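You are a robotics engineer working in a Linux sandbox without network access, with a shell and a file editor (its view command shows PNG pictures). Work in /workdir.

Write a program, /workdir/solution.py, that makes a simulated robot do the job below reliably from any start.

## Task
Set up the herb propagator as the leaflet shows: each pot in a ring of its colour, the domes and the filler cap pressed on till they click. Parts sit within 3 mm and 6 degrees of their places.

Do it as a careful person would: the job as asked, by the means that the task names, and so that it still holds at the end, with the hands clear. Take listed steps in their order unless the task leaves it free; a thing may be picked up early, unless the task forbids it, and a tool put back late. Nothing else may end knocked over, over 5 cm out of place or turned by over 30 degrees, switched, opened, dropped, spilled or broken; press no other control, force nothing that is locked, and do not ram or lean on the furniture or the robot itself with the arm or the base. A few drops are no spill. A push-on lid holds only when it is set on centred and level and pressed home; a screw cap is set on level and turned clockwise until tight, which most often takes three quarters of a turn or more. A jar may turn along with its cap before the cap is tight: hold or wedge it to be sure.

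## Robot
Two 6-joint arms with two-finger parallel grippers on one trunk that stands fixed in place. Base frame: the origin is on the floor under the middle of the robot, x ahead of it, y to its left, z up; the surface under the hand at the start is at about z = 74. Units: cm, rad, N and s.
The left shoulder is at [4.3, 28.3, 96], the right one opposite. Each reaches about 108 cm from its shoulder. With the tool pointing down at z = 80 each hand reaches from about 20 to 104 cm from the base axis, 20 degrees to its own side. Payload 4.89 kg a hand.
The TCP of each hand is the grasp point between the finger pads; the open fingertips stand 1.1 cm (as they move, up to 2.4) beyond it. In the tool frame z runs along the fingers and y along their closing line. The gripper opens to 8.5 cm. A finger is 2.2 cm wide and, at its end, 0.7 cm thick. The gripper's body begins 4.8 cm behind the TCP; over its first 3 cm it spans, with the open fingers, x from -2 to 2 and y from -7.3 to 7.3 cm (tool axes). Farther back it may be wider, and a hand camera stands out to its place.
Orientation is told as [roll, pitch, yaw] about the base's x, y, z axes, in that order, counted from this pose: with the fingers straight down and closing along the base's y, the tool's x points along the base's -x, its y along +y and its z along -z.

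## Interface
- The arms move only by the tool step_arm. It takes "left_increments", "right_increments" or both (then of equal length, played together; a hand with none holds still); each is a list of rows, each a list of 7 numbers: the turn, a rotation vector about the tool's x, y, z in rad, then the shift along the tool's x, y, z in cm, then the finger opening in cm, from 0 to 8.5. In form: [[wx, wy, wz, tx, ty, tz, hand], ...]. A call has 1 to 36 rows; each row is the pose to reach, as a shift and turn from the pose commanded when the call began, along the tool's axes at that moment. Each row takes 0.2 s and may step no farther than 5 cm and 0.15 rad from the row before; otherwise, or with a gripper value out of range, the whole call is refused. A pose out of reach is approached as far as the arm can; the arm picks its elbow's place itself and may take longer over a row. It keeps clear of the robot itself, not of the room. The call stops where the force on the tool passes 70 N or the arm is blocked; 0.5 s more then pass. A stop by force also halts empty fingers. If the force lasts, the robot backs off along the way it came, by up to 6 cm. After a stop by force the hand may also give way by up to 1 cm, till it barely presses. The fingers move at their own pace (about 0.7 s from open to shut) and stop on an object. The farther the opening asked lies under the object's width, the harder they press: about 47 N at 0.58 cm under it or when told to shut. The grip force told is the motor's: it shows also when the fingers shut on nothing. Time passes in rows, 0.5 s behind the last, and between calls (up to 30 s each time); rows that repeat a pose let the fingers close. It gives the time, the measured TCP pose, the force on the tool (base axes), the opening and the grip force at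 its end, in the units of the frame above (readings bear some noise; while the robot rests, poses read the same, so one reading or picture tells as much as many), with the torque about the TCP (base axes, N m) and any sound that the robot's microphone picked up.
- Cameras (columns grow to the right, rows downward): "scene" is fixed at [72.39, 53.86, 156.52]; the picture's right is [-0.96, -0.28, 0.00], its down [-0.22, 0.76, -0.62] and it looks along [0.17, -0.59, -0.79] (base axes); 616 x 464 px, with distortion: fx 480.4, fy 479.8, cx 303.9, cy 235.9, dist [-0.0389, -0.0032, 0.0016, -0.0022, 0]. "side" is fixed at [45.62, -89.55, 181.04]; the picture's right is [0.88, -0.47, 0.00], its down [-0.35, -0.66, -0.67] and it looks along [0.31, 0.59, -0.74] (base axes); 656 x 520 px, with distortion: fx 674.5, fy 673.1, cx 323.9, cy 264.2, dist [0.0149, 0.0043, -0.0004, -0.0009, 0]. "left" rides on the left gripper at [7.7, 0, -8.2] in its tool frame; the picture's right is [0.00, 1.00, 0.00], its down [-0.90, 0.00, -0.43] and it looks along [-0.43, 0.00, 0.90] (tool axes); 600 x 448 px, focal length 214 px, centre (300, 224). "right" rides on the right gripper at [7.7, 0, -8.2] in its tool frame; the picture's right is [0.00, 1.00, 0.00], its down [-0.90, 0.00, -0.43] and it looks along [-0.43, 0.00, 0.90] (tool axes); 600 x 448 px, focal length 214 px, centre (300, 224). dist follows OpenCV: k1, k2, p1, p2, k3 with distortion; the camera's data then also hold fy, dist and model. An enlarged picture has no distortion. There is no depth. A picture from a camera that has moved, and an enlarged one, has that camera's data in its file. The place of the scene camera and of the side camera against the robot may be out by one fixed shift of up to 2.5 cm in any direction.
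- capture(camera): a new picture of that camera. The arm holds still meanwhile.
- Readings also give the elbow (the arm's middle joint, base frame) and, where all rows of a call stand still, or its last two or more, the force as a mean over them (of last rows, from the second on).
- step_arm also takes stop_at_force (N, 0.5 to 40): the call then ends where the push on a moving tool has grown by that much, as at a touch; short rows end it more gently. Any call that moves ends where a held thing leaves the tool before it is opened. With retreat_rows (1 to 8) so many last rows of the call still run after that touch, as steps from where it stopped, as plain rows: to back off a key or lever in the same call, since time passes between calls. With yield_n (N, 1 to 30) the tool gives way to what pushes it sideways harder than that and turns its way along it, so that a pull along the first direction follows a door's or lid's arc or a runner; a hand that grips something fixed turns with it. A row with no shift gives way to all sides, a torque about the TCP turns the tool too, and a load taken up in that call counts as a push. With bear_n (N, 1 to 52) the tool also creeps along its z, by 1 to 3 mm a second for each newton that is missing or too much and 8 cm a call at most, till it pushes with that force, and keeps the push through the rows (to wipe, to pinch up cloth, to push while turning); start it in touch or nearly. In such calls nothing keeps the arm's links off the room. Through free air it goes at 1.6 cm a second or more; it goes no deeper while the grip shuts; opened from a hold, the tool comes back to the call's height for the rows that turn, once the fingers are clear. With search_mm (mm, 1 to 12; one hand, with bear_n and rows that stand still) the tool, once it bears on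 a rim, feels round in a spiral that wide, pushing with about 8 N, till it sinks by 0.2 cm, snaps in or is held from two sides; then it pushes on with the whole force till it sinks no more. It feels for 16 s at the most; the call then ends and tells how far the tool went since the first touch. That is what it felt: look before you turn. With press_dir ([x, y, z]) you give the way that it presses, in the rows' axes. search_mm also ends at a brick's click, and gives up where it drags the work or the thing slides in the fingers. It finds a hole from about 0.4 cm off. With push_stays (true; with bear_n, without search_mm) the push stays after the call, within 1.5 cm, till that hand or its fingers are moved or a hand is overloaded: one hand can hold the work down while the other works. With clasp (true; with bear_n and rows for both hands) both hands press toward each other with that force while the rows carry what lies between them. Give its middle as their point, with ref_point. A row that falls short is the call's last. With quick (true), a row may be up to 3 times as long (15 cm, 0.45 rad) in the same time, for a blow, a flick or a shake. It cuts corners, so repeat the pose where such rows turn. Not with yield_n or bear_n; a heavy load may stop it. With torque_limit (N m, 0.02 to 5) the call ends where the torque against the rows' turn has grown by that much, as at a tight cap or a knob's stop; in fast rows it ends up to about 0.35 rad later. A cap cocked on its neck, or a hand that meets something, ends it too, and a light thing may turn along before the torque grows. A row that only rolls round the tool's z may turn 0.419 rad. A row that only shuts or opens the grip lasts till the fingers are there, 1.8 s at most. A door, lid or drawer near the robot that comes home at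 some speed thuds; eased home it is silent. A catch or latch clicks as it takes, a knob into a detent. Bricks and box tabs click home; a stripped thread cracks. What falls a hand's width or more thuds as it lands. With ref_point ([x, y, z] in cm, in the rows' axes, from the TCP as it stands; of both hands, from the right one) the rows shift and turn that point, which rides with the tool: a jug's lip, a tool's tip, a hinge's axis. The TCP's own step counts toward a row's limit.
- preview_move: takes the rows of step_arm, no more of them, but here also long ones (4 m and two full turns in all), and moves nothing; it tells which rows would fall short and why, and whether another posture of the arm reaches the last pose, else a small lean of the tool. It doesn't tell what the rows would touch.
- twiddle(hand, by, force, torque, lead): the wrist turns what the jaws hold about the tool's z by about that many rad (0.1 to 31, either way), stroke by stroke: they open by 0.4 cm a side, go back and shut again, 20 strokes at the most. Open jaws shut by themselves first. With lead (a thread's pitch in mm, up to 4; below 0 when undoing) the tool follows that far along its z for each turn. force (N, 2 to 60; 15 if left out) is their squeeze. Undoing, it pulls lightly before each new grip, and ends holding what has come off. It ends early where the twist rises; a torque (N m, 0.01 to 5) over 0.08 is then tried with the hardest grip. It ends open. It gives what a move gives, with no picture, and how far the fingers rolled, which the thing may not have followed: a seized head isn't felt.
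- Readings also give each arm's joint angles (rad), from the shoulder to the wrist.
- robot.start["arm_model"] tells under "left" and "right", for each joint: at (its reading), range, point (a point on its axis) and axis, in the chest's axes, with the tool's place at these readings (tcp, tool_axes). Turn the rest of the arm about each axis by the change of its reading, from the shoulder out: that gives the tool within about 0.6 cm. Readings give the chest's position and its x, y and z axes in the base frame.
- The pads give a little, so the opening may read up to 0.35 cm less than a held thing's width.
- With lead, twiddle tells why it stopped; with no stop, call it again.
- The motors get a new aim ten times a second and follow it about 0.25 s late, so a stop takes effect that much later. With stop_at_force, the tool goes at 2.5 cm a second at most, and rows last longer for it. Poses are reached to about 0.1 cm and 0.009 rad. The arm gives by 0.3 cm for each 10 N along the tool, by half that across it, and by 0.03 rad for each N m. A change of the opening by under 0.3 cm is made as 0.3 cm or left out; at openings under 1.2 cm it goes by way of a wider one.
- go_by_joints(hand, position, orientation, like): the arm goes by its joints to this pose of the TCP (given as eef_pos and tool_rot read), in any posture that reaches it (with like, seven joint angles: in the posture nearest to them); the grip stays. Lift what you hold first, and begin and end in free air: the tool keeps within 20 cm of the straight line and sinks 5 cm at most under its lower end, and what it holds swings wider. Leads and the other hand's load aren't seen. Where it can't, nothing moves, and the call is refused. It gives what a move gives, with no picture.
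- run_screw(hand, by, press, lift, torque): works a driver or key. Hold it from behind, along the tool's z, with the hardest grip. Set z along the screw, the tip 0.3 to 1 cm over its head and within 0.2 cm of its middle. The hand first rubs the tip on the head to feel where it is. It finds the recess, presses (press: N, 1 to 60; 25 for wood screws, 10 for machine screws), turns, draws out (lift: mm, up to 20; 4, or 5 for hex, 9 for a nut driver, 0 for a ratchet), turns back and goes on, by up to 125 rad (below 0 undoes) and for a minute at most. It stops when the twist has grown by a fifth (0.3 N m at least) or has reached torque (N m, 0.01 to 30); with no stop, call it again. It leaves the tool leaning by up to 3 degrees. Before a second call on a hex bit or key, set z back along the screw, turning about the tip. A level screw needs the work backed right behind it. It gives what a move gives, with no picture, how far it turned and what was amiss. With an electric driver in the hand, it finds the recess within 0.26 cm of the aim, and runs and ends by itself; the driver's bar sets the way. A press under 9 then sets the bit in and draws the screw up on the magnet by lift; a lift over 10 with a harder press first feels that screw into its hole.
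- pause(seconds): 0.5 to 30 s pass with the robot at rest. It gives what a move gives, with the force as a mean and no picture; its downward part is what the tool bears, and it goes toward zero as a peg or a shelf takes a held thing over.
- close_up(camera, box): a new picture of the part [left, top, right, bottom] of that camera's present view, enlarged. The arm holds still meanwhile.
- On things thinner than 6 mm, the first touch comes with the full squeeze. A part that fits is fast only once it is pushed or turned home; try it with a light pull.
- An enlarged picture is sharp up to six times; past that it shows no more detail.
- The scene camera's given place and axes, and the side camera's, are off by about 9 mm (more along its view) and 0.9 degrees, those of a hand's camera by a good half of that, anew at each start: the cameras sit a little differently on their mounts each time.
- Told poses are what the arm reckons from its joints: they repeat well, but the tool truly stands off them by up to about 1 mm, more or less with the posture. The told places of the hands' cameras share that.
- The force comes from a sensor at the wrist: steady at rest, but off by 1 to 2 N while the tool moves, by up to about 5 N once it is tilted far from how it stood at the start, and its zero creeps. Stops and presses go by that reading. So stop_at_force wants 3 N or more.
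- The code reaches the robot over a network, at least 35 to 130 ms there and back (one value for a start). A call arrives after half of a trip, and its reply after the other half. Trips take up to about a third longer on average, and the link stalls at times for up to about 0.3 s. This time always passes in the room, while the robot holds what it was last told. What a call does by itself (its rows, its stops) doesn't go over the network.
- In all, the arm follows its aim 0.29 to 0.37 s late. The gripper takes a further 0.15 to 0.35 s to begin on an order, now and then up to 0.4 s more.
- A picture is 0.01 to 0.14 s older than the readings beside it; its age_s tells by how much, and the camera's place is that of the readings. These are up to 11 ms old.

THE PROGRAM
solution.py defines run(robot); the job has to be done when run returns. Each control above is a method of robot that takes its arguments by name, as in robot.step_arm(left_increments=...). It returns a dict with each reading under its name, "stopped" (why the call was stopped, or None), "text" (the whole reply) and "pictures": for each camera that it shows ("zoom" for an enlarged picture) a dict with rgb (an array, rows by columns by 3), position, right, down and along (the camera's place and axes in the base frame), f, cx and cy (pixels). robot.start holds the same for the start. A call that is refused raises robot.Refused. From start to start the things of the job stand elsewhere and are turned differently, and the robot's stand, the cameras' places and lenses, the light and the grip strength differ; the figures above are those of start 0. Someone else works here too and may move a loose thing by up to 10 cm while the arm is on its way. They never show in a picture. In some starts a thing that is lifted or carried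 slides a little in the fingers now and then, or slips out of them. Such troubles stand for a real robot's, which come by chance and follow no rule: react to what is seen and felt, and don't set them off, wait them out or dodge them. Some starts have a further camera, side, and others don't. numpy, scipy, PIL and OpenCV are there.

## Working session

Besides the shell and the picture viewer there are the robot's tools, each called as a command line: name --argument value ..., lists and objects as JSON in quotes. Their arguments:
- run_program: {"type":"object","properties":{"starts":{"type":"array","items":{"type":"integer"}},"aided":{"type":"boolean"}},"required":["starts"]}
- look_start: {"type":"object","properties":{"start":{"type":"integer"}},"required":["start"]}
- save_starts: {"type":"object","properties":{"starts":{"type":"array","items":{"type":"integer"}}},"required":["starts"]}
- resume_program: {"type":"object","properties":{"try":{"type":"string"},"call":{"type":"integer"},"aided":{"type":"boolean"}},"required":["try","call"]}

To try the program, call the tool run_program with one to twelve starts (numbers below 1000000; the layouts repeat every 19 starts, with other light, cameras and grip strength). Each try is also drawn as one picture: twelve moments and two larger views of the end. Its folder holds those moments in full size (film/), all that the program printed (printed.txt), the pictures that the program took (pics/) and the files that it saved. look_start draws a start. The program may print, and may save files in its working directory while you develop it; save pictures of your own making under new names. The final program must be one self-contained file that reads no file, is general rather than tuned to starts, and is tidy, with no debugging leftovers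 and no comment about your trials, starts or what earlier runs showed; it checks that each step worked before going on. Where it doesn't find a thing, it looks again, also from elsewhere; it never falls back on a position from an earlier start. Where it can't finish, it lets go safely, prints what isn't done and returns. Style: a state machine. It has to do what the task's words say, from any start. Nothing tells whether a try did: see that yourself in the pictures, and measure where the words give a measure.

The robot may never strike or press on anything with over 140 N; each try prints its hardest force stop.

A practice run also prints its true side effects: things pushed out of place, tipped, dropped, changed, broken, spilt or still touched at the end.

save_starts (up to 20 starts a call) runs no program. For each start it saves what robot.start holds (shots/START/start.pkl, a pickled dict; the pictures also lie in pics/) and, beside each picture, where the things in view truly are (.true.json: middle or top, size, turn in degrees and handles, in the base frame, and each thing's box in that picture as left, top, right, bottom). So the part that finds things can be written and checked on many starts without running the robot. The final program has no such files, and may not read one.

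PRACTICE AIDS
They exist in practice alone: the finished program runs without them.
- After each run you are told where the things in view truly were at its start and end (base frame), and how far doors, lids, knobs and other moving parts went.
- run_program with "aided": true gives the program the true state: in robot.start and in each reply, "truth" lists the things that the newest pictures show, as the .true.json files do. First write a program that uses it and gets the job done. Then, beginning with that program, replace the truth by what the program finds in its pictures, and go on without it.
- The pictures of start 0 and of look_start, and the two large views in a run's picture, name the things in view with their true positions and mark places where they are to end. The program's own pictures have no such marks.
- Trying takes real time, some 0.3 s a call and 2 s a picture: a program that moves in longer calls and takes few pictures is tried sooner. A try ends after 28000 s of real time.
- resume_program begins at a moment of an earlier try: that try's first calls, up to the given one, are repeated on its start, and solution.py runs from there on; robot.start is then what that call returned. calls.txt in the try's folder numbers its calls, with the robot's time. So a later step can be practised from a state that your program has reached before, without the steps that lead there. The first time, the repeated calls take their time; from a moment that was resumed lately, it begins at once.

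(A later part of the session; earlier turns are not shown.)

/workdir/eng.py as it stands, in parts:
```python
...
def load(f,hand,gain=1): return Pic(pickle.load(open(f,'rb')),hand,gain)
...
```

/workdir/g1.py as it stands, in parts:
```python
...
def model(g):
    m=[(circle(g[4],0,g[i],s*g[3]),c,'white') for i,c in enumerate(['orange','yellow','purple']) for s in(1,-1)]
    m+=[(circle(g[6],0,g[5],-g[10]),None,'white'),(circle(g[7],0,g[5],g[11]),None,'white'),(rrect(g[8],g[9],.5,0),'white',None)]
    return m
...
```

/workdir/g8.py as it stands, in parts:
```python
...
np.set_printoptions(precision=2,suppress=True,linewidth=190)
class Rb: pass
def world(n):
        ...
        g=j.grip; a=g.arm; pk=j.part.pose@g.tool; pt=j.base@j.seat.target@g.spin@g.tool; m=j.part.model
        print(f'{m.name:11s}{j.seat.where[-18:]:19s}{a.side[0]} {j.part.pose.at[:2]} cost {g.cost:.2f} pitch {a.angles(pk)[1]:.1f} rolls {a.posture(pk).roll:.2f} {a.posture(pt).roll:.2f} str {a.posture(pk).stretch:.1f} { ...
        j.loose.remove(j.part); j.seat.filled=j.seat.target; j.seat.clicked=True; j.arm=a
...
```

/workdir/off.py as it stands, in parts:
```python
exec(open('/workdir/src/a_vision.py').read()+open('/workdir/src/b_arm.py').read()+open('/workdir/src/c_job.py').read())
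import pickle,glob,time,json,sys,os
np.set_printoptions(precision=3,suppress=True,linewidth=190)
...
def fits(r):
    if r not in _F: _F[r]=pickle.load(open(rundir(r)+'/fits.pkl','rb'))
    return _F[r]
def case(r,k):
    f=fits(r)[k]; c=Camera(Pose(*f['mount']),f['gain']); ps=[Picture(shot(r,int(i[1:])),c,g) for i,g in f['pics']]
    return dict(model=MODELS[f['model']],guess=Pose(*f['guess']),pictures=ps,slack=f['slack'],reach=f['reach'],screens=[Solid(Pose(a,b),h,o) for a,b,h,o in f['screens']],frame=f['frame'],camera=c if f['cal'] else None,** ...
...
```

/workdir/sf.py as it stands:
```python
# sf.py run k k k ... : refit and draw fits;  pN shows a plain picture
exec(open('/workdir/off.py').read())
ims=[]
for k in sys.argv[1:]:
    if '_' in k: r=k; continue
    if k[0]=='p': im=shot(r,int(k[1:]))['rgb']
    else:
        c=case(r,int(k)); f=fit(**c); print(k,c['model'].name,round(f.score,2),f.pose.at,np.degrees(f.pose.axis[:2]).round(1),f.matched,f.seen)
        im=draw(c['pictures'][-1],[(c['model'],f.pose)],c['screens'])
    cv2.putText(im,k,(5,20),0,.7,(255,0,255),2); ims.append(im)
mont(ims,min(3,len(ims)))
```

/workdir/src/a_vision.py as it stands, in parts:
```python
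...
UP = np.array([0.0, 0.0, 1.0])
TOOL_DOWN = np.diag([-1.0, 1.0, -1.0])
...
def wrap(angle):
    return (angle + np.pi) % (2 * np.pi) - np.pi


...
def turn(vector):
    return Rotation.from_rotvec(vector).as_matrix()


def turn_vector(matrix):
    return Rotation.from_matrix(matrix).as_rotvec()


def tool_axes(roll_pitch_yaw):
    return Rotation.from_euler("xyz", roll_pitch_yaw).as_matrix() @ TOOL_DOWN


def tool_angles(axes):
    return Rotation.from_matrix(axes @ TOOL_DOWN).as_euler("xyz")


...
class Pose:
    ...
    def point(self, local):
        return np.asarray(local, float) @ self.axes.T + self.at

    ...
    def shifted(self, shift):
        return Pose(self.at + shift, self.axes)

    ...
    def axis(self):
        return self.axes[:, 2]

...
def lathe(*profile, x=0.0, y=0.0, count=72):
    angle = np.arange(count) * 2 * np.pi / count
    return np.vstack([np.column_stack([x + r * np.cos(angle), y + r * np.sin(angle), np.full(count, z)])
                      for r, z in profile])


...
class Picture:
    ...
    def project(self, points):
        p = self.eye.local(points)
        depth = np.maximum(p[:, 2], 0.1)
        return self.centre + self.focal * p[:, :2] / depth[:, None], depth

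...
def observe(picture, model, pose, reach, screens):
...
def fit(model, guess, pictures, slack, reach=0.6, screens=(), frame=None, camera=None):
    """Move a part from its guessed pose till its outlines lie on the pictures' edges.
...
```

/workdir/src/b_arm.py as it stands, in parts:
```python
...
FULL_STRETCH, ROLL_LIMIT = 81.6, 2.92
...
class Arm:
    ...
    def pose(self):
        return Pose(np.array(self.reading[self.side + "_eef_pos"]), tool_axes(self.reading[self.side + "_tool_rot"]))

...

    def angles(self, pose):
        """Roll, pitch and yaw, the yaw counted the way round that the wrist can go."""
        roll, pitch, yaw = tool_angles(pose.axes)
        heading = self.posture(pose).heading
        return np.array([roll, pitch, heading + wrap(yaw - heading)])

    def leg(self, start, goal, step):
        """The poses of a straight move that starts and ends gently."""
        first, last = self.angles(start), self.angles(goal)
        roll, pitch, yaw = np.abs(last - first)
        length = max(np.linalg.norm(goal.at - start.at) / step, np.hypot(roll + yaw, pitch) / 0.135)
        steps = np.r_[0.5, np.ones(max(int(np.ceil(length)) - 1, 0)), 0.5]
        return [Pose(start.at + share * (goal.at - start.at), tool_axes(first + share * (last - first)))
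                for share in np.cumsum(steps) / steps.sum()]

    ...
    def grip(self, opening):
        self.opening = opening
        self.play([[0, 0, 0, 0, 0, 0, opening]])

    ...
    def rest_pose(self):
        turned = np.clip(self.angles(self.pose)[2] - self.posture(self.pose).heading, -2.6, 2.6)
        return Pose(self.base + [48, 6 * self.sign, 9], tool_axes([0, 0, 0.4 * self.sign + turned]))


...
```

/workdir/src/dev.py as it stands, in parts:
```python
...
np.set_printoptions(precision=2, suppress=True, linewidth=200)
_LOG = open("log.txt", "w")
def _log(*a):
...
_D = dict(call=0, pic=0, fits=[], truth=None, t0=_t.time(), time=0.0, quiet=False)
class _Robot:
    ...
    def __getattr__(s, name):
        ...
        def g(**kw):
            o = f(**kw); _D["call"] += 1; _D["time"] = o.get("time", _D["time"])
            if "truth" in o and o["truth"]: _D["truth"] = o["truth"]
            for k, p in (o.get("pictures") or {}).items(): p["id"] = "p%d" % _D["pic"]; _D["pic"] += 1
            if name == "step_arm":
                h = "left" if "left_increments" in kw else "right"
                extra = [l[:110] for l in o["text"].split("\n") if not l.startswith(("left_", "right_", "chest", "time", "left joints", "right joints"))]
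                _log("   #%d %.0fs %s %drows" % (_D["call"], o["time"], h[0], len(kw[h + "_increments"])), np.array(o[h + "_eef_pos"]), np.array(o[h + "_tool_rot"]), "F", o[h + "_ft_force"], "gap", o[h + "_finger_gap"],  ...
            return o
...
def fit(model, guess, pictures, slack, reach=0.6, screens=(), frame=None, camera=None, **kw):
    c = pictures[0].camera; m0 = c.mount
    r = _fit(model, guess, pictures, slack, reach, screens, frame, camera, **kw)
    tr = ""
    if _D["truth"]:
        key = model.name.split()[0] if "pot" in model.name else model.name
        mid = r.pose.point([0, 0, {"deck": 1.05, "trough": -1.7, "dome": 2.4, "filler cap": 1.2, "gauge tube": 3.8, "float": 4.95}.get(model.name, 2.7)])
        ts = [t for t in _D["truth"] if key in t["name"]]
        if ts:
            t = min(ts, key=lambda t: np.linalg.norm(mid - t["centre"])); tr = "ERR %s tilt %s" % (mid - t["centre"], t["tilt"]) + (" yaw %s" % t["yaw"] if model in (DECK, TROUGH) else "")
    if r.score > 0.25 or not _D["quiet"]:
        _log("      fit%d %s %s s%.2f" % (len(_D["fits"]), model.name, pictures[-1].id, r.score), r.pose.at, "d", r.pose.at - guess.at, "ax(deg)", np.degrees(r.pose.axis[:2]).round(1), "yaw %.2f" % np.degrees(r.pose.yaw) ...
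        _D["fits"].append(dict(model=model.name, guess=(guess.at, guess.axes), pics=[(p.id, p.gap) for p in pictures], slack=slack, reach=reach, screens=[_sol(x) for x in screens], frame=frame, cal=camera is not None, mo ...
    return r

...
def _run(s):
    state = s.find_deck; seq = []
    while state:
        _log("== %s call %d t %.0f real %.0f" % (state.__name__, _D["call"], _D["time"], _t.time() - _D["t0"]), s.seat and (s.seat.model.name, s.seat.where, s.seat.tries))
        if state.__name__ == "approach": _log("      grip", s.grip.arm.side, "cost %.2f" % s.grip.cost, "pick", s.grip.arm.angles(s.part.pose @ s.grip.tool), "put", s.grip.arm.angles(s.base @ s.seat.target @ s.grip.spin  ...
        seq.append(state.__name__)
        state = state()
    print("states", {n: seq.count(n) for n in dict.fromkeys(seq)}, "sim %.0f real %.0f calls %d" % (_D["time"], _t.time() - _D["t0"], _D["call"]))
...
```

```bash
cd /workdir && sed -n '247,330p' runs/008_start5/log.txt | sed -e 's/left hand out of reach, approached as far as the arm can/OOR/; s/right hand out of reach, approached as far as the arm can/OOR/' | cut -c1-200
```

```text
== approach call 131 t 185 real 318 ('purple pot', 'in the back purple ring', 0)
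      grip right cost 1.29 pick [-0.    0.2   2.09] put [0.   0.2  2.62] [ 91.36 -25.03  74.45]
   #132 190s r 36rows [89.18 -9.61 85.85] [ 0.01  0.22 -0.81] F [0.8, 0.6, -0.1] gap 6.16 0.1 ['OOR: row 14 (row 14: joint 3 at its end (1 is at the sho']
      fit106 gauge tube p54 s0.26 [ 75.83 -27.06  74.37] d [-0.42 -0.56  0.06] ax(deg) [0. 0.] [ 2  6 16]/[37 20 29] ERR [ -7.17 -46.36  -0.03] tilt 0 
      fit107 purple pot p55 s0.53 [ 91.28 -24.97  74.44] d [-0.08  0.07 -0.01] ax(deg) [-0.  -0.1] [5 3 0 0 0]/[6 3 0 0 0] ERR [-0.02 -0.07  0.04] tilt 0 
== grasp call 134 t 190 real 326 ('purple pot', 'in the back purple ring', 0)
   #135 192s r 36rows [ 88.95 -10.51  85.67] [ 0.01  0.21 -0.66] F [0.3, 0.6, -0.1] gap 6.16 0.0 ['OOR: row 3 (row 3: joint 3 at its end (1 is at the shoul']
      fit108 purple pot p56 s0.00 [ 91.28 -24.97  74.44] d [0. 0. 0.] ax(deg) [-0.  -0.1] [0 0 0 0 0]/[0 0 0 0 0] ERR [-0.02 -0.07  0.04] tilt 0 
   #137 193s r 2rows [ 88.96 -10.47  85.41] [ 0.01  0.22 -0.66] F [0.5, -0.1, 0.0] gap 6.16 0.1 
== approach call 137 t 193 real 330 ('purple pot', 'in the back purple ring', 1)
      grip right cost 1.29 pick [-0.    0.2   2.09] put [0.   0.2  2.62] [ 91.28 -24.97  74.44]
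   #138 194s r 2rows [ 88.93 -10.48  85.71] [ 0.01  0.21 -0.66] F [1.0, -0.2, -0.1] gap 6.16 0.0 
   #139 195s r 24rows [ 88.89 -10.84  85.73] [ 0.01  0.21 -0.6 ] F [0.6, 0.6, -0.5] gap 6.16 0.1 ['OOR: row 2 (row 2: joint 3 at its end (1 is at the shoul']
      fit109 dome p57 s0.27 [116.91   4.52  74.38] d [ 0.16 -0.23  0.07] ax(deg) [-0. -0.] [16  0]/[48 39] ERR [33.21 29.42 -0.02] tilt 0 
      fit110 gauge tube p57 s0.38 [ 83.05 -26.94  74.1 ] d [ 0.05 -0.19 -0.21] ax(deg) [0. 0.] [ 8 11 20]/[37 34 27] ERR [  0.05 -46.24  -0.3 ] tilt 0 
      fit111 gauge tube p57 s0.27 [ 82.91 -35.75  74.34] d [ 0.16 -0.25  0.04] ax(deg) [0. 0.] [ 6  5 14]/[37 17 31] ERR [ -0.09 -55.05  -0.06] tilt 0 
      fit112 gauge tube p57 s0.33 [ 84.42 -35.51  74.34] d [ 0.17 -0.01  0.03] ax(deg) [-0. -0.] [ 6 14 13]/[37 27 31] ERR [  1.42 -54.81  -0.06] tilt 0 
      fit113 purple pot p58 s0.00 [ 91.28 -24.97  74.44] d [0. 0. 0.] ax(deg) [-0.  -0.1] [0 0 0 0 0]/[0 0 0 0 0] ERR [-0.02 -0.07  0.04] tilt 0 
== choose call 141 t 195 real 336 ('purple pot', 'in the back purple ring', 2)
== search call 141 t 195 real 336 None
   #142 200s r 17rows [ 75.49 -33.1   95.24] [-0.01  0.4  -2.71] F [-0.6, 0.0, 0.9] gap 8.51 0.1 
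      fit114 purple pot p59 s0.85 [ 91.22 -24.96  74.56] d [-0.03  0.04  0.25] ax(deg) [-0. -0.] [ 8 20  0 22 26]/[ 9 26  0 22 26] ERR [-0.08 -0.06  0.16] tilt 0 
      fit115 gauge tube p59 s0.29 [ 84.52 -24.74  74.33] d [-0.23  0.26  0.02] ax(deg) [0. 0.] [11  1 11]/[36 24 14] ERR [  1.52 -44.04  -0.07] tilt 0 
      fit116 gauge tube p59 s0.28 [ 83.38 -24.19  74.37] d [0.38 0.06 0.06] ax(deg) [0. 0.] [11  0 11]/[36 23 14] ERR [  0.38 -43.49  -0.03] tilt 0 
      fit117 gauge tube p59 s0.32 [ 84.37 -42.21  74.39] d [ 0.12 -0.46  0.09] ax(deg) [-0. -0.] [10  6 11]/[36 26 17] ERR [  1.37 -61.51  -0.01] tilt 0 
      fit118 gauge tube p59 s0.29 [ 76.56 -42.2   74.31] d [-0.19  0.8   0.01] ax(deg) [ 0. -0.] [ 4  1 13]/[35  5 16] ERR [ -6.44 -61.5   -0.09] tilt 0 
      fit119 gauge tube p59 s0.30 [ 76.56 -24.8   74.25] d [-0.19 -0.55 -0.06] ax(deg) [-0. -0.] [ 6 11  5]/[35 21 11] ERR [ -6.44 -44.1   -0.15] tilt 0 
      fit120 gauge tube p59 s0.26 [ 74.89 -41.81  74.36] d [-0.11  0.44  0.05] ax(deg) [-0. -0.] [ 0  5 14]/[36 15 17] ERR [ -8.11 -61.11  -0.04] tilt 0 
      fit121 gauge tube p59 s0.36 [ 83.83 -33.    74.29] d [ 0.33 -0.25 -0.02] ax(deg) [-0. -0.] [ 8 13  0]/[34 19  0] ERR [  0.83 -52.3   -0.11] tilt 0 
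      fit122 gauge tube p59 s0.32 [ 83.6  -34.15  74.26] d [-0.65  0.35 -0.05] ax(deg) [0. 0.] [ 9 10  0]/[34 20  0] ERR [  0.6  -53.45  -0.14] tilt 0 
      fit123 gauge tube p59 s0.38 [ 75.96 -32.89  74.31] d [-0.29 -0.14  0.  ] ax(deg) [0. 0.] [ 8 13  0]/[35 15  0] ERR [ -7.04 -52.18  -0.09] tilt 0 
      fit124 gauge tube p59 s0.39 [ 76.38 -34.06  74.27] d [ 0.13  0.44 -0.03] ax(deg) [-0.  0.] [ 9 13  0]/[34 16  0] ERR [ -6.62 -53.36  -0.13] tilt 0 
      loose: float [76.6 18.4 74.3]; gauge tube [83.  19.4 74.2]; orange pot [ 95.9 -32.7  74.7]; dome [ 83.7 -25.   74.4]; dome [ 76.1 -25.1  74.4]; yellow pot [106.2 -36.   74.2]; dome [ 83.7 -33.6 
== choose call 143 t 200 real 343 None
== approach call 143 t 200 real 344 ('purple pot', 'in the back purple ring', 2)
      grip right cost 1.27 pick [ 0.    0.2  -2.53] put [0.   0.2  2.62] [ 91.22 -24.96  74.56]
   #144 203s r 6rows [ 90.82 -25.15  85.55] [ 0.    0.2  -2.53] F [0.1, -0.2, 1.2] gap 6.12 0.0 
      fit125 yellow pot p60 s0.64 [106.32 -35.98  74.16] d [ 0.07 -0.23 -0.14] ax(deg) [-0.  0.] [11 22  8 22  7]/[17 23 16 22 26] ERR [-0.18  0.12  0.16] tilt 0 
      fit126 purple pot p60 s0.78 [ 91.3  -24.93  74.62] d [0.05 0.07 0.31] ax(deg) [0. 0.] [ 0 23  0 19 28]/[ 0 36  0 19 29] ERR [-0.   -0.03  0.22] tilt 0 
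      fit127 dome p60 s0.81 [ 83.56 -33.64  74.18] d [-0.19 -0.14 -0.13] ax(deg) [-0. -0.] [48  0]/[48 37] ERR [-0.14 -0.14 -0.22] tilt 0 
      fit128 gauge tube p60 s0.26 [ 83.05 -25.76  74.38] d [-0.2   0.24  0.07] ax(deg) [-0. -0.] [ 9  6 10]/[36 32 23] ERR [  0.05 -45.06  -0.02] tilt 0 
      fit129 purple pot p61 s0.82 [ 91.31 -24.91  74.71] d [0.01 0.02 0.09] ax(deg) [0.1 0.1] [ 0 27  0 19 29]/[ 0 38  0 19 29] ERR [ 0.01 -0.01  0.31] tilt 0 
== grasp call 146 t 203 real 352 ('purple pot', 'in the back purple ring', 2)
   #147 208s r 15rows [ 90.98 -25.17  80.25] [ 0.    0.2  -2.53] F [-0.4, 0.7, 1.4] gap 6.12 0.2 
      fit130 purple pot p62 s0.82 [ 91.34 -24.87  74.72] d [0.03 0.04 0.01] ax(deg) [0.1 0.1] [ 0 18  0 19 29]/[ 0 26  0 19 29] ERR [0.04 0.04 0.32] tilt 0 
   #149 209s r 1rows [ 90.98 -25.18  80.26] [ 0.    0.21 -2.53] F [-0.1, -0.4, 1.2] gap 4.71 20.4 
== carry call 149 t 209 real 362 ('purple pot', 'in the back purple ring', 3)
   #150 211s r 5rows [ 91.03 -25.18  89.14] [ 0.    0.21 -2.53] F [-0.4, -0.5, 0.1] gap 4.71 20.8 
   #151 215s r 36rows [ 89.75 -18.5   89.08] [ 0.    0.21 -0.55] F [1.1, -0.2, -0.8] gap 4.71 20.2 ['OOR: row 16 (row 16: joint 3 at its end (1 is at the sho']
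== align call 151 t 215 real 376 ('purple pot', 'in the back purple ring', 3)
      fit131 deck p63 s0.98 [85.08 -3.18 77.76] d [-0.01 -0.01 -0.09] ax(deg) [0.  0.1] yaw -89.78 ERR [-0.02 -0.08  0.01] tilt 0 yaw -90.0 
      fit132 purple pot p64 s0.86 [ 89.45 -18.36  83.11] d [ 0.11 -0.08 -0.42] ax(deg) [-1.8  1. ] [ 0 15  0 19 29]/[ 0 19  0 19 29] ERR [-0.03 -0.01  0.31] tilt 0 
   #154 216s r 2rows [ 89.74 -18.5   89.62] [ 0.    0.2  -0.55] F [0.8, -0.2, -0.7] gap 4.71 20.3 
   #155 218s r 27rows [ 89.56 -18.33  89.52] [ 0.01  0.2  -0.48] F [0.7, 0.1, -0.8] gap 4.71 20.8 ['OOR: row 2 (row 2: joint 3 at its end (1 is at the shoul']
      fit133 deck p65 s0.98 [85.08 -3.18 77.77] d [-0.    0.01 -0.09] ax(deg) [0.  0.1] yaw -89.78 ERR [-0.02 -0.08  0.02] tilt 0 yaw -90.0 
      fit134 purple pot p66 s0.84 [ 89.28 -18.18  83.58] d [ 0.01 -0.    0.  ] ax(deg) [-2.3  0.9] [ 0 14  0 19 29]/[ 0 20  0 19 29] ERR [-0.03 -0.04  0.38] tilt 0 
   #158 219s r 27rows [ 89.36 -18.15  89.53] [ 0.01  0.2  -0.42] F [0.7, 0.4, -0.6] gap 4.71 21.0 ['OOR: row 2 (row 2: joint 3 at its end (1 is at the shoul']
      fit135 deck p67 s0.98 [85.04 -3.19 77.77] d [-0.03 -0.02 -0.09] ax(deg) [0.  0.1] yaw -89.75 ERR [-0.05 -0.09  0.02] tilt 0 yaw -90.0 
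      fit136 purple pot p68 s0.84 [ 89.09 -18.02  83.54] d [ 0.   -0.01 -0.02] ax(deg) [-2.5  0.7] [ 0 13  0 19 29]/[ 0 19  0 19 29] ERR [-0.13 -0.09  0.34] tilt 1 
   #161 220s r 26rows [ 89.22 -17.97  89.48] [ 0.01  0.2  -0.35] F [1.3, 0.6, -1.1] gap 4.71 20.5 ['OOR: row 2 (row 2: joint 3 at its end (1 is at the shoul']
      fit137 deck p69 s0.98 [85.07 -3.16 77.76] d [ 0.02  0.04 -0.1 ] ax(deg) [-0.   0.1] yaw -89.74 ERR [-0.03 -0.06  0.01] tilt 0 yaw -90.0 
      fit138 purple pot p70 s0.85 [ 88.96 -17.82  83.49] d [ 0.02 -0.   -0.01] ax(deg) [-2.9  0.5] [ 0 14  0 19 29]/[ 0 19  0 19 29] ERR [-0.07  0.    0.28] tilt 1 
   #164 222s r 26rows [ 89.06 -17.72  89.45] [ 0.01  0.19 -0.29] F [1.6, 0.0, -0.7] gap 4.71 21.0 ['OOR: row 2 (row 2: joint 3 at its end (1 is at the shoul']
== insert call 164 t 222 real 396 ('purple pot', 'in the back purple ring', 3)
   #165 223s r 36rows [ 88.83 -17.42  89.2 ] [ 0.01  0.19 -0.18] F [1.0, -0.3, -0.5] gap 4.71 20.7 ['OOR: row 2 (row 2: joint 3 at its end (1 is at the shoul']
   #166 224s r 3rows [ 88.8  -17.41  85.68] [ 0.01  0.19 -0.18] F [0.7, 0.4, -1.0] gap 4.71 20.9 
== carry call 166 t 224 real 402 ('purple pot', 'in the back purple ring', 4)
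   #167 226s r 3rows [ 88.71 -17.44  89.72] [ 0.01  0.19 -0.18] F [0.8, -0.2, -1.3] gap 4.71 20.8 
   #168 228s r 24rows [ 88.59 -17.19  89.66] [ 0.02  0.18 -0.1 ] F [1.3, 0.1, -0.5] gap 4.71 20.5 ['OOR: row 2 (row 2: joint 3 at its end (1 is at the shoul']
== align call 168 t 228 real 409 ('purple pot', 'in the back purple ring', 4)
      fit139 deck p71 s0.98 [85.08 -3.19 77.75] d [ 0.02 -0.04 -0.11] ax(deg) [-0.   0.1] yaw -89.78 ERR [-0.02 -0.09 -0.  ] tilt 0 yaw -90.0 
      fit140 purple pot p72 s0.84 [ 88.4  -17.1   83.67] d [-0.01  0.    0.01] ax(deg) [-3.5 -0.4] [ 0 14  0 19 29]/[ 0 20  0 19 29] ERR [-0.06 -0.03  0.27] tilt 1 
   #171 229s r 24rows [ 88.39 -16.84  89.62] [0.02 0.18 0.02] F [1.2, -1.0, -0.8] gap 4.71 21.3 ['OOR: row 2 (row 2: joint 3 at its end (1 is at the shoul']
      fit141 deck p73 s0.98 [85.09 -3.18 77.76] d [ 0.01  0.01 -0.09] ax(deg) [-0.   0.1] yaw -89.75 ERR [-0.01 -0.08  0.01] tilt 0 yaw -90.0 
      fit142 purple pot p74 s0.85 [ 88.21 -16.73  83.65] d [-0. -0. -0.] ax(deg) [-3.7 -1. ] [ 0 15  0 19 29]/[ 0 20  0 19 29] ERR [-0.06 -0.07  0.34] tilt 2 
   #174 231s r 23rows [ 88.18 -16.4   89.58] [0.02 0.18 0.15] F [1.0, -0.3, -0.9] gap 4.71 20.8 ['OOR: row 2 (row 2: joint 3 at its end (1 is at the shoul']
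      fit143 deck p75 s0.98 [85.07 -3.19 77.75] d [-0.02 -0.01 -0.11] ax(deg) [-0.   0.1] yaw -89.76 ERR [-0.03 -0.08 -0.  ] tilt 0 yaw -90.0 
      fit144 purple pot p76 s0.85 [ 87.98 -16.35  83.59] d [-0.    0.    0.01] ax(deg) [-3.6 -1.6] [ 0 15  0 19 29]/[ 0 20  0 19 29] ERR [-0.09 -0.03  0.28] tilt 2 
   #177 232s r 22rows [ 88.   -16.    89.53] [0.02 0.18 0.28] F [1.2, -0.3, -0.9] gap 4.71 20.7 ['OOR: row 2 (row 2: joint 3 at its end (1 is at the shoul']
      fit145 deck p77 s0.98 [85.06 -3.2  77.76] d [-0.01 -0.01 -0.1 ] ax(deg) [-0.   0.1] yaw -89.76 ERR [-0.04 -0.1   0.01] tilt 0 yaw -90.0 
      fit146 purple pot p78 s0.84 [ 87.8  -15.96  83.54] d [ 0.01 -0.   -0.01] ax(deg) [-3.5 -2.1] [ 0 14  0 19 28]/[ 0 19  0 19 29] ERR [-0.07 -0.05  0.33] tilt 2 
   #180 234s r 21rows [ 87.85 -15.41  89.51] [0.01 0.18 0.47] F [0.7, 0.0, -0.8] gap 4.71 20.8 ['OOR: row 3 (row 3: joint 3 at its end (1 is at the shoul']
== insert call 180 t 234 real 430 ('purple pot', 'in the back purple ring', 4)
   #181 241s r 34rows [88.2  -7.7  81.12] [0.   0.24 2.62] F [-0.2, -0.6, 1.4] gap 4.71 21.0 ['stopped in row 33 (right hand): the force on the tool changed by as much as was asked; the commanded pose
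```

```bash
cd /workdir && cat > ed.py <<'E'
B='/workdir/src/b_arm.py'; C='/workdir/src/c_job.py'; A='/workdir/src/a_vision.py'; D='/workdir/src/dev.py'
def sub(path, a, b, n=1):
    s=open(path).read(); assert s.count(a)>=1, a; assert n==0 or s.count(a)==n,(s.count(a),a); open(path,'w').write(s.replace(a,b))
E
python - <<'E'
from ed import *
sub(B,'''    def angles(self, pose):
        """Roll, pitch and yaw, the yaw counted the way round that the wrist can go."""
        roll, pitch, yaw = tool_angles(pose.axes)
        heading = self.posture(pose).heading
        return np.array([roll, pitch, heading + wrap(yaw - heading)])
''','''    def angles(self, pose):
        """The tool's tilt about the base's x and y, and its spin counted the way round that the wrist can go."""
        posture, across = self.posture(pose), np.cross(pose.axis, UP)
        tilt = across * np.arccos(np.clip(-pose.axis[2], -1, 1)) / (np.linalg.norm(across) + 1e-12)
        spin, expected = Pose(pose.at, turn(-tilt) @ pose.axes @ TOOL_DOWN).yaw, posture.heading - posture.roll
        return np.array([tilt[0], tilt[1], expected + wrap(spin - expected)])
''')
sub(B,'''        roll, pitch, yaw = np.abs(last - first)
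        length = max(np.linalg.norm(goal.at - start.at) / step, np.hypot(roll + yaw, pitch) / 0.135)
        steps = np.r_[0.5, np.ones(max(int(np.ceil(length)) - 1, 0)), 0.5]
        return [Pose(start.at + share * (goal.at - start.at), tool_axes(first + share * (last - first)))
''','''        angle = np.linalg.norm((last - first)[:2]) + abs((last - first)[2])
        length = max(np.linalg.norm(goal.at - start.at) / step, angle / 0.145)
        steps = np.r_[0.5, np.ones(max(int(np.ceil(length)) - 1, 0)), 0.5]
        return [Pose(start.at + share * (goal.at - start.at), tilted_axes(*(first + share * (last - first))))
''')
sub(A,'''def tool_angles(axes):
    return Rotation.from_matrix(axes @ TOOL_DOWN).as_euler("xyz")
''','''def tilted_axes(about_x, about_y, spin):
    return turn([about_x, about_y, 0]) @ turn(spin * UP) @ TOOL_DOWN
''')
sub(B,'''        turned = np.clip(self.angles(self.pose)[2] - self.posture(self.pose).heading, -2.6, 2.6)
''','''        turned = np.clip(-self.posture(self.pose).roll, -2.6, 2.6)
''')
sub(D,'''s.grip.arm.angles(s.part.pose @ s.grip.tool), "put", s.grip.arm.angles(s.base @ s.seat.target @ s.grip.spin @ s.grip.tool)''','''tool_angles((s.part.pose @ s.grip.tool).axes), "put", tool_angles((s.base @ s.seat.target @ s.grip.spin @ s.grip.tool).axes)''')
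sub(D,'''_LOG = open''','''def tool_angles(axes): return Rotation.from_matrix(axes @ TOOL_DOWN).as_euler("xyz")
_LOG = open''')
sub(D,'''[l[:110] for l in o["text"]''','''[l.replace("hand out of reach, approached as far as the arm can", "OOR").replace("the force on the tool changed by as much as was asked", "touch")[:70] for l in o["text"]''')
sub(D,'''if r.score > 0.25 or not''','''if r.score > 0.45 or not''')
sub(D,'''truth=_D["truth"], kw=kw))''','''truth=_D["truth"], kw=kw, state=_D.get("state"), quiet=_D["quiet"]))''')
sub(D,'''        seq.append(state.__name__)''','''        seq.append(state.__name__); _D["state"] = state.__name__''')
E
sed -i 's/^import pickle,glob,time,json,sys,os/import pickle,glob,time,json,sys,os\ndef tool_angles(axes): return Rotation.from_matrix(axes @ TOOL_DOWN).as_euler("xyz")/' off.py
sed -i 's/^class Rb: pass/class Rb: pass\ndef tool_angles(axes): return Rotation.from_matrix(axes @ TOOL_DOWN).as_euler("xyz")/; s/pitch {a.angles(pk)\[1\]/pitch {tool_angles(pk.axes)[1]/' g8.py
cat > t1.py <<'E'
exec(open('off.py').read())
class Rb: pass
r=Rb(); r.start=pickle.load(open('shots/2/start.pkl','rb')); a=Arm(r,'right'); rng=np.random.default_rng(0)
P=[]
while len(P)<400:
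    p=Pose(np.array([rng.uniform(72,112),rng.uniform(-55,20),rng.uniform(78,92)]),tool_axes([0,rng.uniform(0,1),rng.uniform(-3.14,3.14)])); q=a.posture(p)
    if abs(q.roll)<ROLL_LIMIT and q.stretch<FULL_STRETCH-.4: P.append(p)
S=[];R=[];E=[];T=[]
for p,q in zip(P,P[1:]):
    L=[p]+a.leg(p,q,4.5); ps=[a.posture(x) for x in L]
    S.append(max(x.stretch for x in ps)); R.append(max(abs(x.roll) for x in ps)); E.append(np.abs(L[-1].axes-q.axes).max()); T.append(max(np.linalg.norm(turn_vector(x.axes.T@y.axes)) for x,y in zip(L,L[1:])))
print(np.sort(S)[-8:],np.sort(R)[-8:],max(E),max(T))
E
python t1.py; python - <<'E'
import re
st=None
for l in open('/workdir/runs/008_start2/log.txt'):
    if l.startswith('=='): st=l.split()[1]
    m=re.match(r'\s+fit(\d+) (.*) p(\d+) s([\d.]+) .*ax\(deg\) (\[.*?\]) (.*) ERR (\[.*?\]) tilt (\d+)',l)
    if m and st in('grasp','align','check') and m[2]!='deck' and ('pot' not in m[2] or int(m[1])<175) : print(st,m[1],m[2],m[4],m[5].replace(' ',' '),m[7],m[8],m[6] if 'pot' in m[2] else '')
E
```

```text
[80.846 80.932 80.955 80.955 81.124 81.124 81.185 81.185] [2.91  2.91  2.911 2.911 2.916 2.916 2.917 2.917] 1.4155313206309916e-12 0.14352148881312576
align 17 trough 0.90 [-0.  0.] [-0.02 -0.13 -0.03] 0 
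grasp 23 filler cap 0.90 [-0.  0.] [-0.08 -0.07 -0.04] 0 
align 25 filler cap 0.68 [0.2 0.3] [-0.03 -0.01 -0.09] 0 
check 27 filler cap 0.88 [0. 0.] [-0.13 -0.08 -0.08] 0 
grasp 76 yellow pot 0.93 [0.1 0. ] [ 0.02 -0.03  0.08] 0 [ 0 34  0 17 31]/[ 0 34  0 17 31]
align 78 yellow pot 0.78 [1.7 1.3] [-0.01 -0.04  0.28] 0 [ 0 16  0 17 31]/[ 0 28  0 17 31]
check 80 yellow pot 0.57 [0. 0.] [-0.02  0.    0.14] 0 [ 0 19  0 17 23]/[ 0 48  0 17 32]
grasp 94 purple pot 0.80 [ 0.2 -0.1] [ 0.05 -0.06  0.26] 0 [ 0 16  0 20 28]/[ 0 26  0 20 28]
align 96 purple pot 0.80 [1.8 0.3] [0.05 0.02 0.22] 0 [ 0 12  0 19 29]/[ 0 21  0 19 29]
check 98 purple pot 0.51 [0.1 0.1] [ 0.09 -0.07  0.13] 0 [ 0 16  0 19 14]/[ 0 43  0 19 29]
grasp 101 yellow pot 0.86 [ 0.1 -0. ] [-0.03  0.02 -0.03] 0 [ 0 43  0 12 28]/[ 0 43  0 12 36]
align 103 yellow pot 0.68 [1.4 0.2] [ 0.02 -0.06  0.24] 0 [ 0 16  0 12 36]/[ 0 40  0 12 36]
check 105 yellow pot 0.64 [0.1 0.1] [-0.07 -0.07  0.33] 0 [ 0 17  0 11 37]/[ 0 48  0 11 37]
grasp 124 orange pot 0.93 [0.1 0. ] [-0.02  0.02 -0.03] 0 [ 0 43  0 12 35]/[ 0 43  0 12 36]
align 126 orange pot 0.66 [0.7 1. ] [-0.04  0.04  0.2 ] 0 [ 0 12  0 12 36]/[ 0 37  0 12 36]
check 128 orange pot 0.65 [-0. -0.] [0.03 0.04 0.21] 0 [ 0 18  0 12 36]/[ 0 48  0 12 36]
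grasp 130 orange pot 0.87 [-0.   0.1] [-0.03  0.03 -0.07] 0 [ 0 48  0  0 41]/[ 0 48  0  0 48]
align 132 orange pot 0.91 [0.3 0.6] [-0.09  0.03  0.  ] 0 [ 0 38  0  0 48]/[ 0 41  0  0 48]
check 134 orange pot 0.57 [ 0.  -0.2] [-0.02 -0.01  0.33] 0 [ 0 10  0  0 48]/[ 0 48  0  0 48]
grasp 136 purple pot 0.88 [-0.1  0. ] [ 0.    0.04 -0.06] 0 [ 0 48  0  0 42]/[ 0 48  0  0 48]
align 138 purple pot 0.92 [0.5 0.2] [ 0.02 -0.05  0.09] 0 [ 0 40  0  0 48]/[ 0 42  0  0 48]
check 140 purple pot 0.62 [-0.  0.] [-0.08 -0.04  0.35] 0 [ 0 15  0  0 48]/[ 0 48  0  0 48]
grasp 147 dome 0.89 [-0.  0.] [-7.61 -0.02  0.01] 0 
align 149 dome 0.89 [ 0.3 -0.1] [ 3.37 31.79  7.75] 0 
check 151 dome 0.89 [-0.  0.] [ 3.12 31.81  5.21] 0 
grasp 160 dome 0.86 [0. 0.] [-0.02 -0.02 -0.05] 0 
align 162 dome 0.89 [0.2 0.6] [-0.05  0.02 -0.1 ] 0 
check 164 dome 0.89 [0.2 0.4] [-0.06  0.   -0.14] 0 
grasp 168 dome 0.88 [0.1 0.1] [-0.05 -0.05 -0.16] 0 
align 170 dome 0.81 [1.2 1.1] [-0.    0.01 -0.18] 1 
check 172 dome 0.89 [0.3 0.3] [-0.07 -0.06 -0.17] 0 
grasp 175 dome 0.85 [0. 0.] [ 0.    0.01 -0.05] 0 
align 177 dome 0.89 [ 0.2 -0.1] [-0.05  0.07 -0.07] 1 
check 179 dome 0.89 [0.2 0.4] [-0.04  0.   -0.16] 0 
grasp 182 dome 0.89 [0.1 0.1] [-0.04 -0.01 -0.21] 0 
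align 184 dome 0.90 [ 0.4 -0.2] [-0.08  0.02 -0.15] 0 
check 186 dome 0.88 [ 0.3 -0.1] [-0.13 -0.02 -0.12] 0 
grasp 188 dome 0.89 [0.1 0.1] [-0.08 -0.02 -0.19] 0 
align 190 dome 0.88 [0.8 0.4] [-0.11 -0.05 -0.13] 0 
check 192 dome 0.90 [0.5 0.3] [-0.12 -0.05 -0.18] 0 
grasp 194 gauge tube 0.76 [ 0. -0.] [-0.08  0.    0.11] 0 
align 196 gauge tube 0.86 [-0.5  0.4] [-0.14 -0.02  0.01] 1 
check 198 gauge tube 0.86 [-0.1  0.1] [-0.05  0.08  0.08] 0 
grasp 200 float 0.78 [-0.1 -0. ] [-0.09  0.02 -0.12] 0 
align 202 float 0.88 [0.4 0.2] [-0.13  0.06 -0.06] 0 
check 204 float 0.79 [-0.1 -0. ] [-0.07 -0.    0.05] 0 
```

```bash
cd /workdir && python sf.py 8_2 76 78 80 126 134 25
```

```text
76 yellow pot 0.93 [ 94.111 -38.934  74.082] [0.1 0. ] [ 0. 34.  0. 17. 31.] [ 0. 34.  0. 17. 31.]
78 yellow pot 0.78 [86.606  9.295 79.778] [1.7 1.3] [ 0. 16.  0. 17. 31.] [ 0. 28.  0. 17. 31.]
80 yellow pot 0.57 [86.582  9.402 74.939] [0. 0.] [ 0. 19.  0. 17. 23.] [ 0. 48.  0. 17. 32.]
126 orange pot 0.66 [86.826 16.89  79.8  ] [0.7 1. ] [ 0. 12.  0. 12. 36.] [ 0. 37.  0. 12. 36.]
134 orange pot 0.57 [79.579 17.301 75.127] [ 0.  -0.2] [ 0. 10.  0.  0. 48.] [ 0. 48.  0.  0. 48.]
25 filler cap 0.68 [78.669 -4.816 79.814] [0.2 0.3] [43.  0.] [57.  0.]
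```

View /workdir/v/a.png

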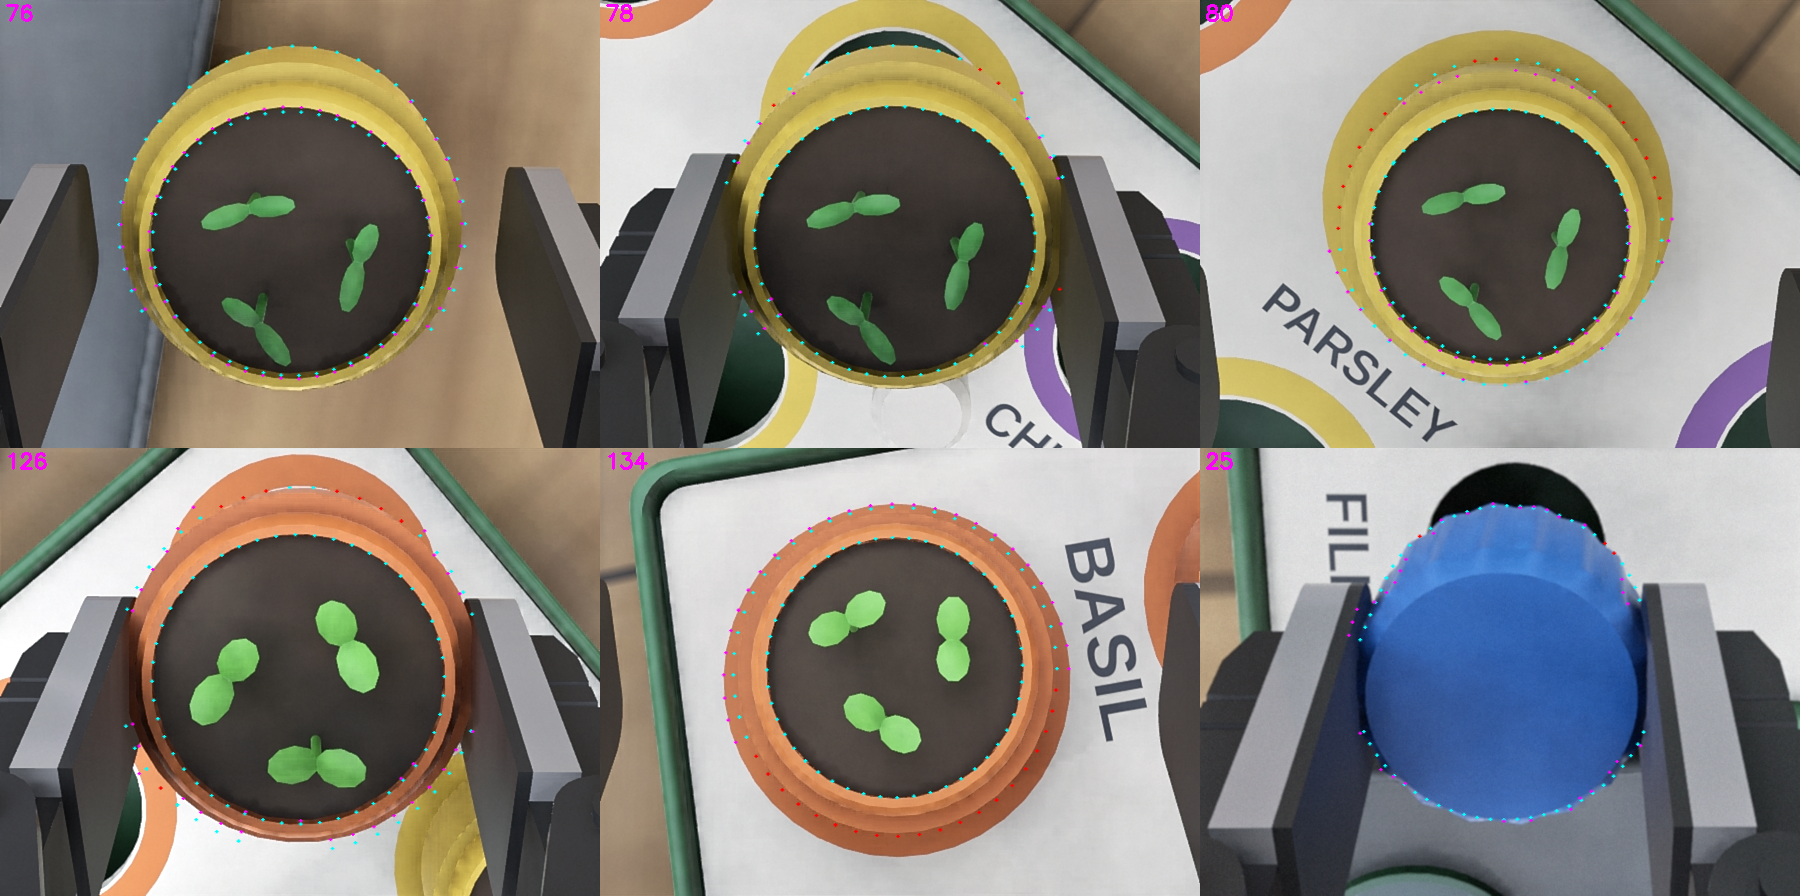

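```bash
cd /workdir && cat > dims.py <<'E'
exec(open('off.py').read())
from scipy.optimize import least_squares
def truth_of(f,pose,model):
    key=model.name.split()[0] if 'pot' in model.name else model.name
    ts=[t for t in f['truth'] if key in t['name']]; t=min(ts,key=lambda t:np.linalg.norm(np.array(t['centre'][:2])-pose.at[:2]))
    return t if np.linalg.norm(np.array(t['centre'][:2])-pose.at[:2])<1 else None
def tune(runs,name,profiles,p0,prior=.1):
    cases=[]
    for r in runs:
        for k,f in enumerate(fits(r)):
            if name not in f['model'] or f['score']<.6 or len(f['pics'])>1: continue
            c=case(r,k); pose=Pose(*f['pose']); t=truth_of(f,pose,c['model']); pic=c['pictures'][0]
            if not t or t['tilt']>0 or pic.focal<250 or f['frame'] is not None: continue
            c['guess']=Pose(np.r_[pose.at[:2],t['foot_top_z'][0]]); c['slack']=(.3,.3,.001,1e-4,1e-4,1e-4); g=fit(**c)
            e=observe(pic,c['model'],g.pose,.15,c['screens']); ok=e.weights>.5
            cases.append((pic,g.pose,e.found[ok],e.outline[ok]))
    def res(x):
        p=x[:len(p0)]; out=[(p-p0)/prior*.03]
        for i,(pic,pose,uv,idx) in enumerate(cases):
            P=pose.shifted(np.r_[x[len(p0)+2*i:][:2],0])
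            for k,prof in enumerate(profiles(*p)):
                if not (idx==k).any(): continue
                q,d=pic.project(P.point(lathe(*prof,count=120))); from scipy.spatial import ConvexHull; eq=ConvexHull(q).equations
                out.append((uv[idx==k]@eq[:,:2].T+eq[:,2]).max(1)*d.mean()/pic.focal)
        return np.concatenate(out)
    x0=np.r_[p0,np.zeros(2*len(cases))]; s=least_squares(res,x0,loss='cauchy',f_scale=.02,max_nfev=12)
    print(name,len(cases),'cases',s.x[:len(p0)].round(3),'mad',np.median(np.abs(res(x0))).round(4),np.median(np.abs(s.fun)).round(4))
R=sys.argv[1:]
tune(R,'pot',lambda a,b,c,d,e,f,g,h,i,j:[[(a,0),(b,3)],[(c,3),(d,e)],[(f,5),(2.0,5.4)],[(g,h)],[(i,j)]],np.array([1.55,1.95,2.4,2.4,4.8,2.15,1.85,5.4,1.85,5.25]))
tune(R,'dome',lambda a,b,c,d,e:[[(a,b),(a,4.75),(c,4.8)],[(d,0),(d,e)]],np.array([.64,4.35,.6,2.45,.25]))
tune(R,'cap',lambda a,b,c,d,e:[[(a,.8),(b,c),(d,2.4)],[(e,0),(e,.8)]],np.array([1.6,1.6,2.1,1.4,1.17]))
tune(R,'tube',lambda a,b,c,d,e:[[(a,b),(a,c)],[(d,3.65),(d,e)],[(d,0),(d,3.2)]],np.array([1.25,3.2,3.65,.825,7.6]))
tune(R,'float',lambda a,b,c,d:[[(a,b),(a,9.7),(c,9.9)],[(d,0),(d,7.9)]],np.array([.48,7.9,.36,.5]))
E
time python dims.py 8_2 8_5
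```

```text
pot 35 cases [1.541 1.97  2.405 2.389 4.76  2.15  1.899 5.381 1.897 5.259] mad 0.0323 0.0069
dome 15 cases [0.642 4.399 0.6   2.374 0.273] mad 0.0069 0.003
cap 18 cases [1.591 1.592 2.111 1.405 1.17 ] mad 0.0158 0.0163
tube 3 cases [1.247 3.197 3.694 0.852 7.603] mad 0.0118 0.0039
float 3 cases [0.479 7.888 0.36  0.479] mad 0.0099 0.0033
real	0m25.207s
user	0m26.021s
sys	0m0.392s
```

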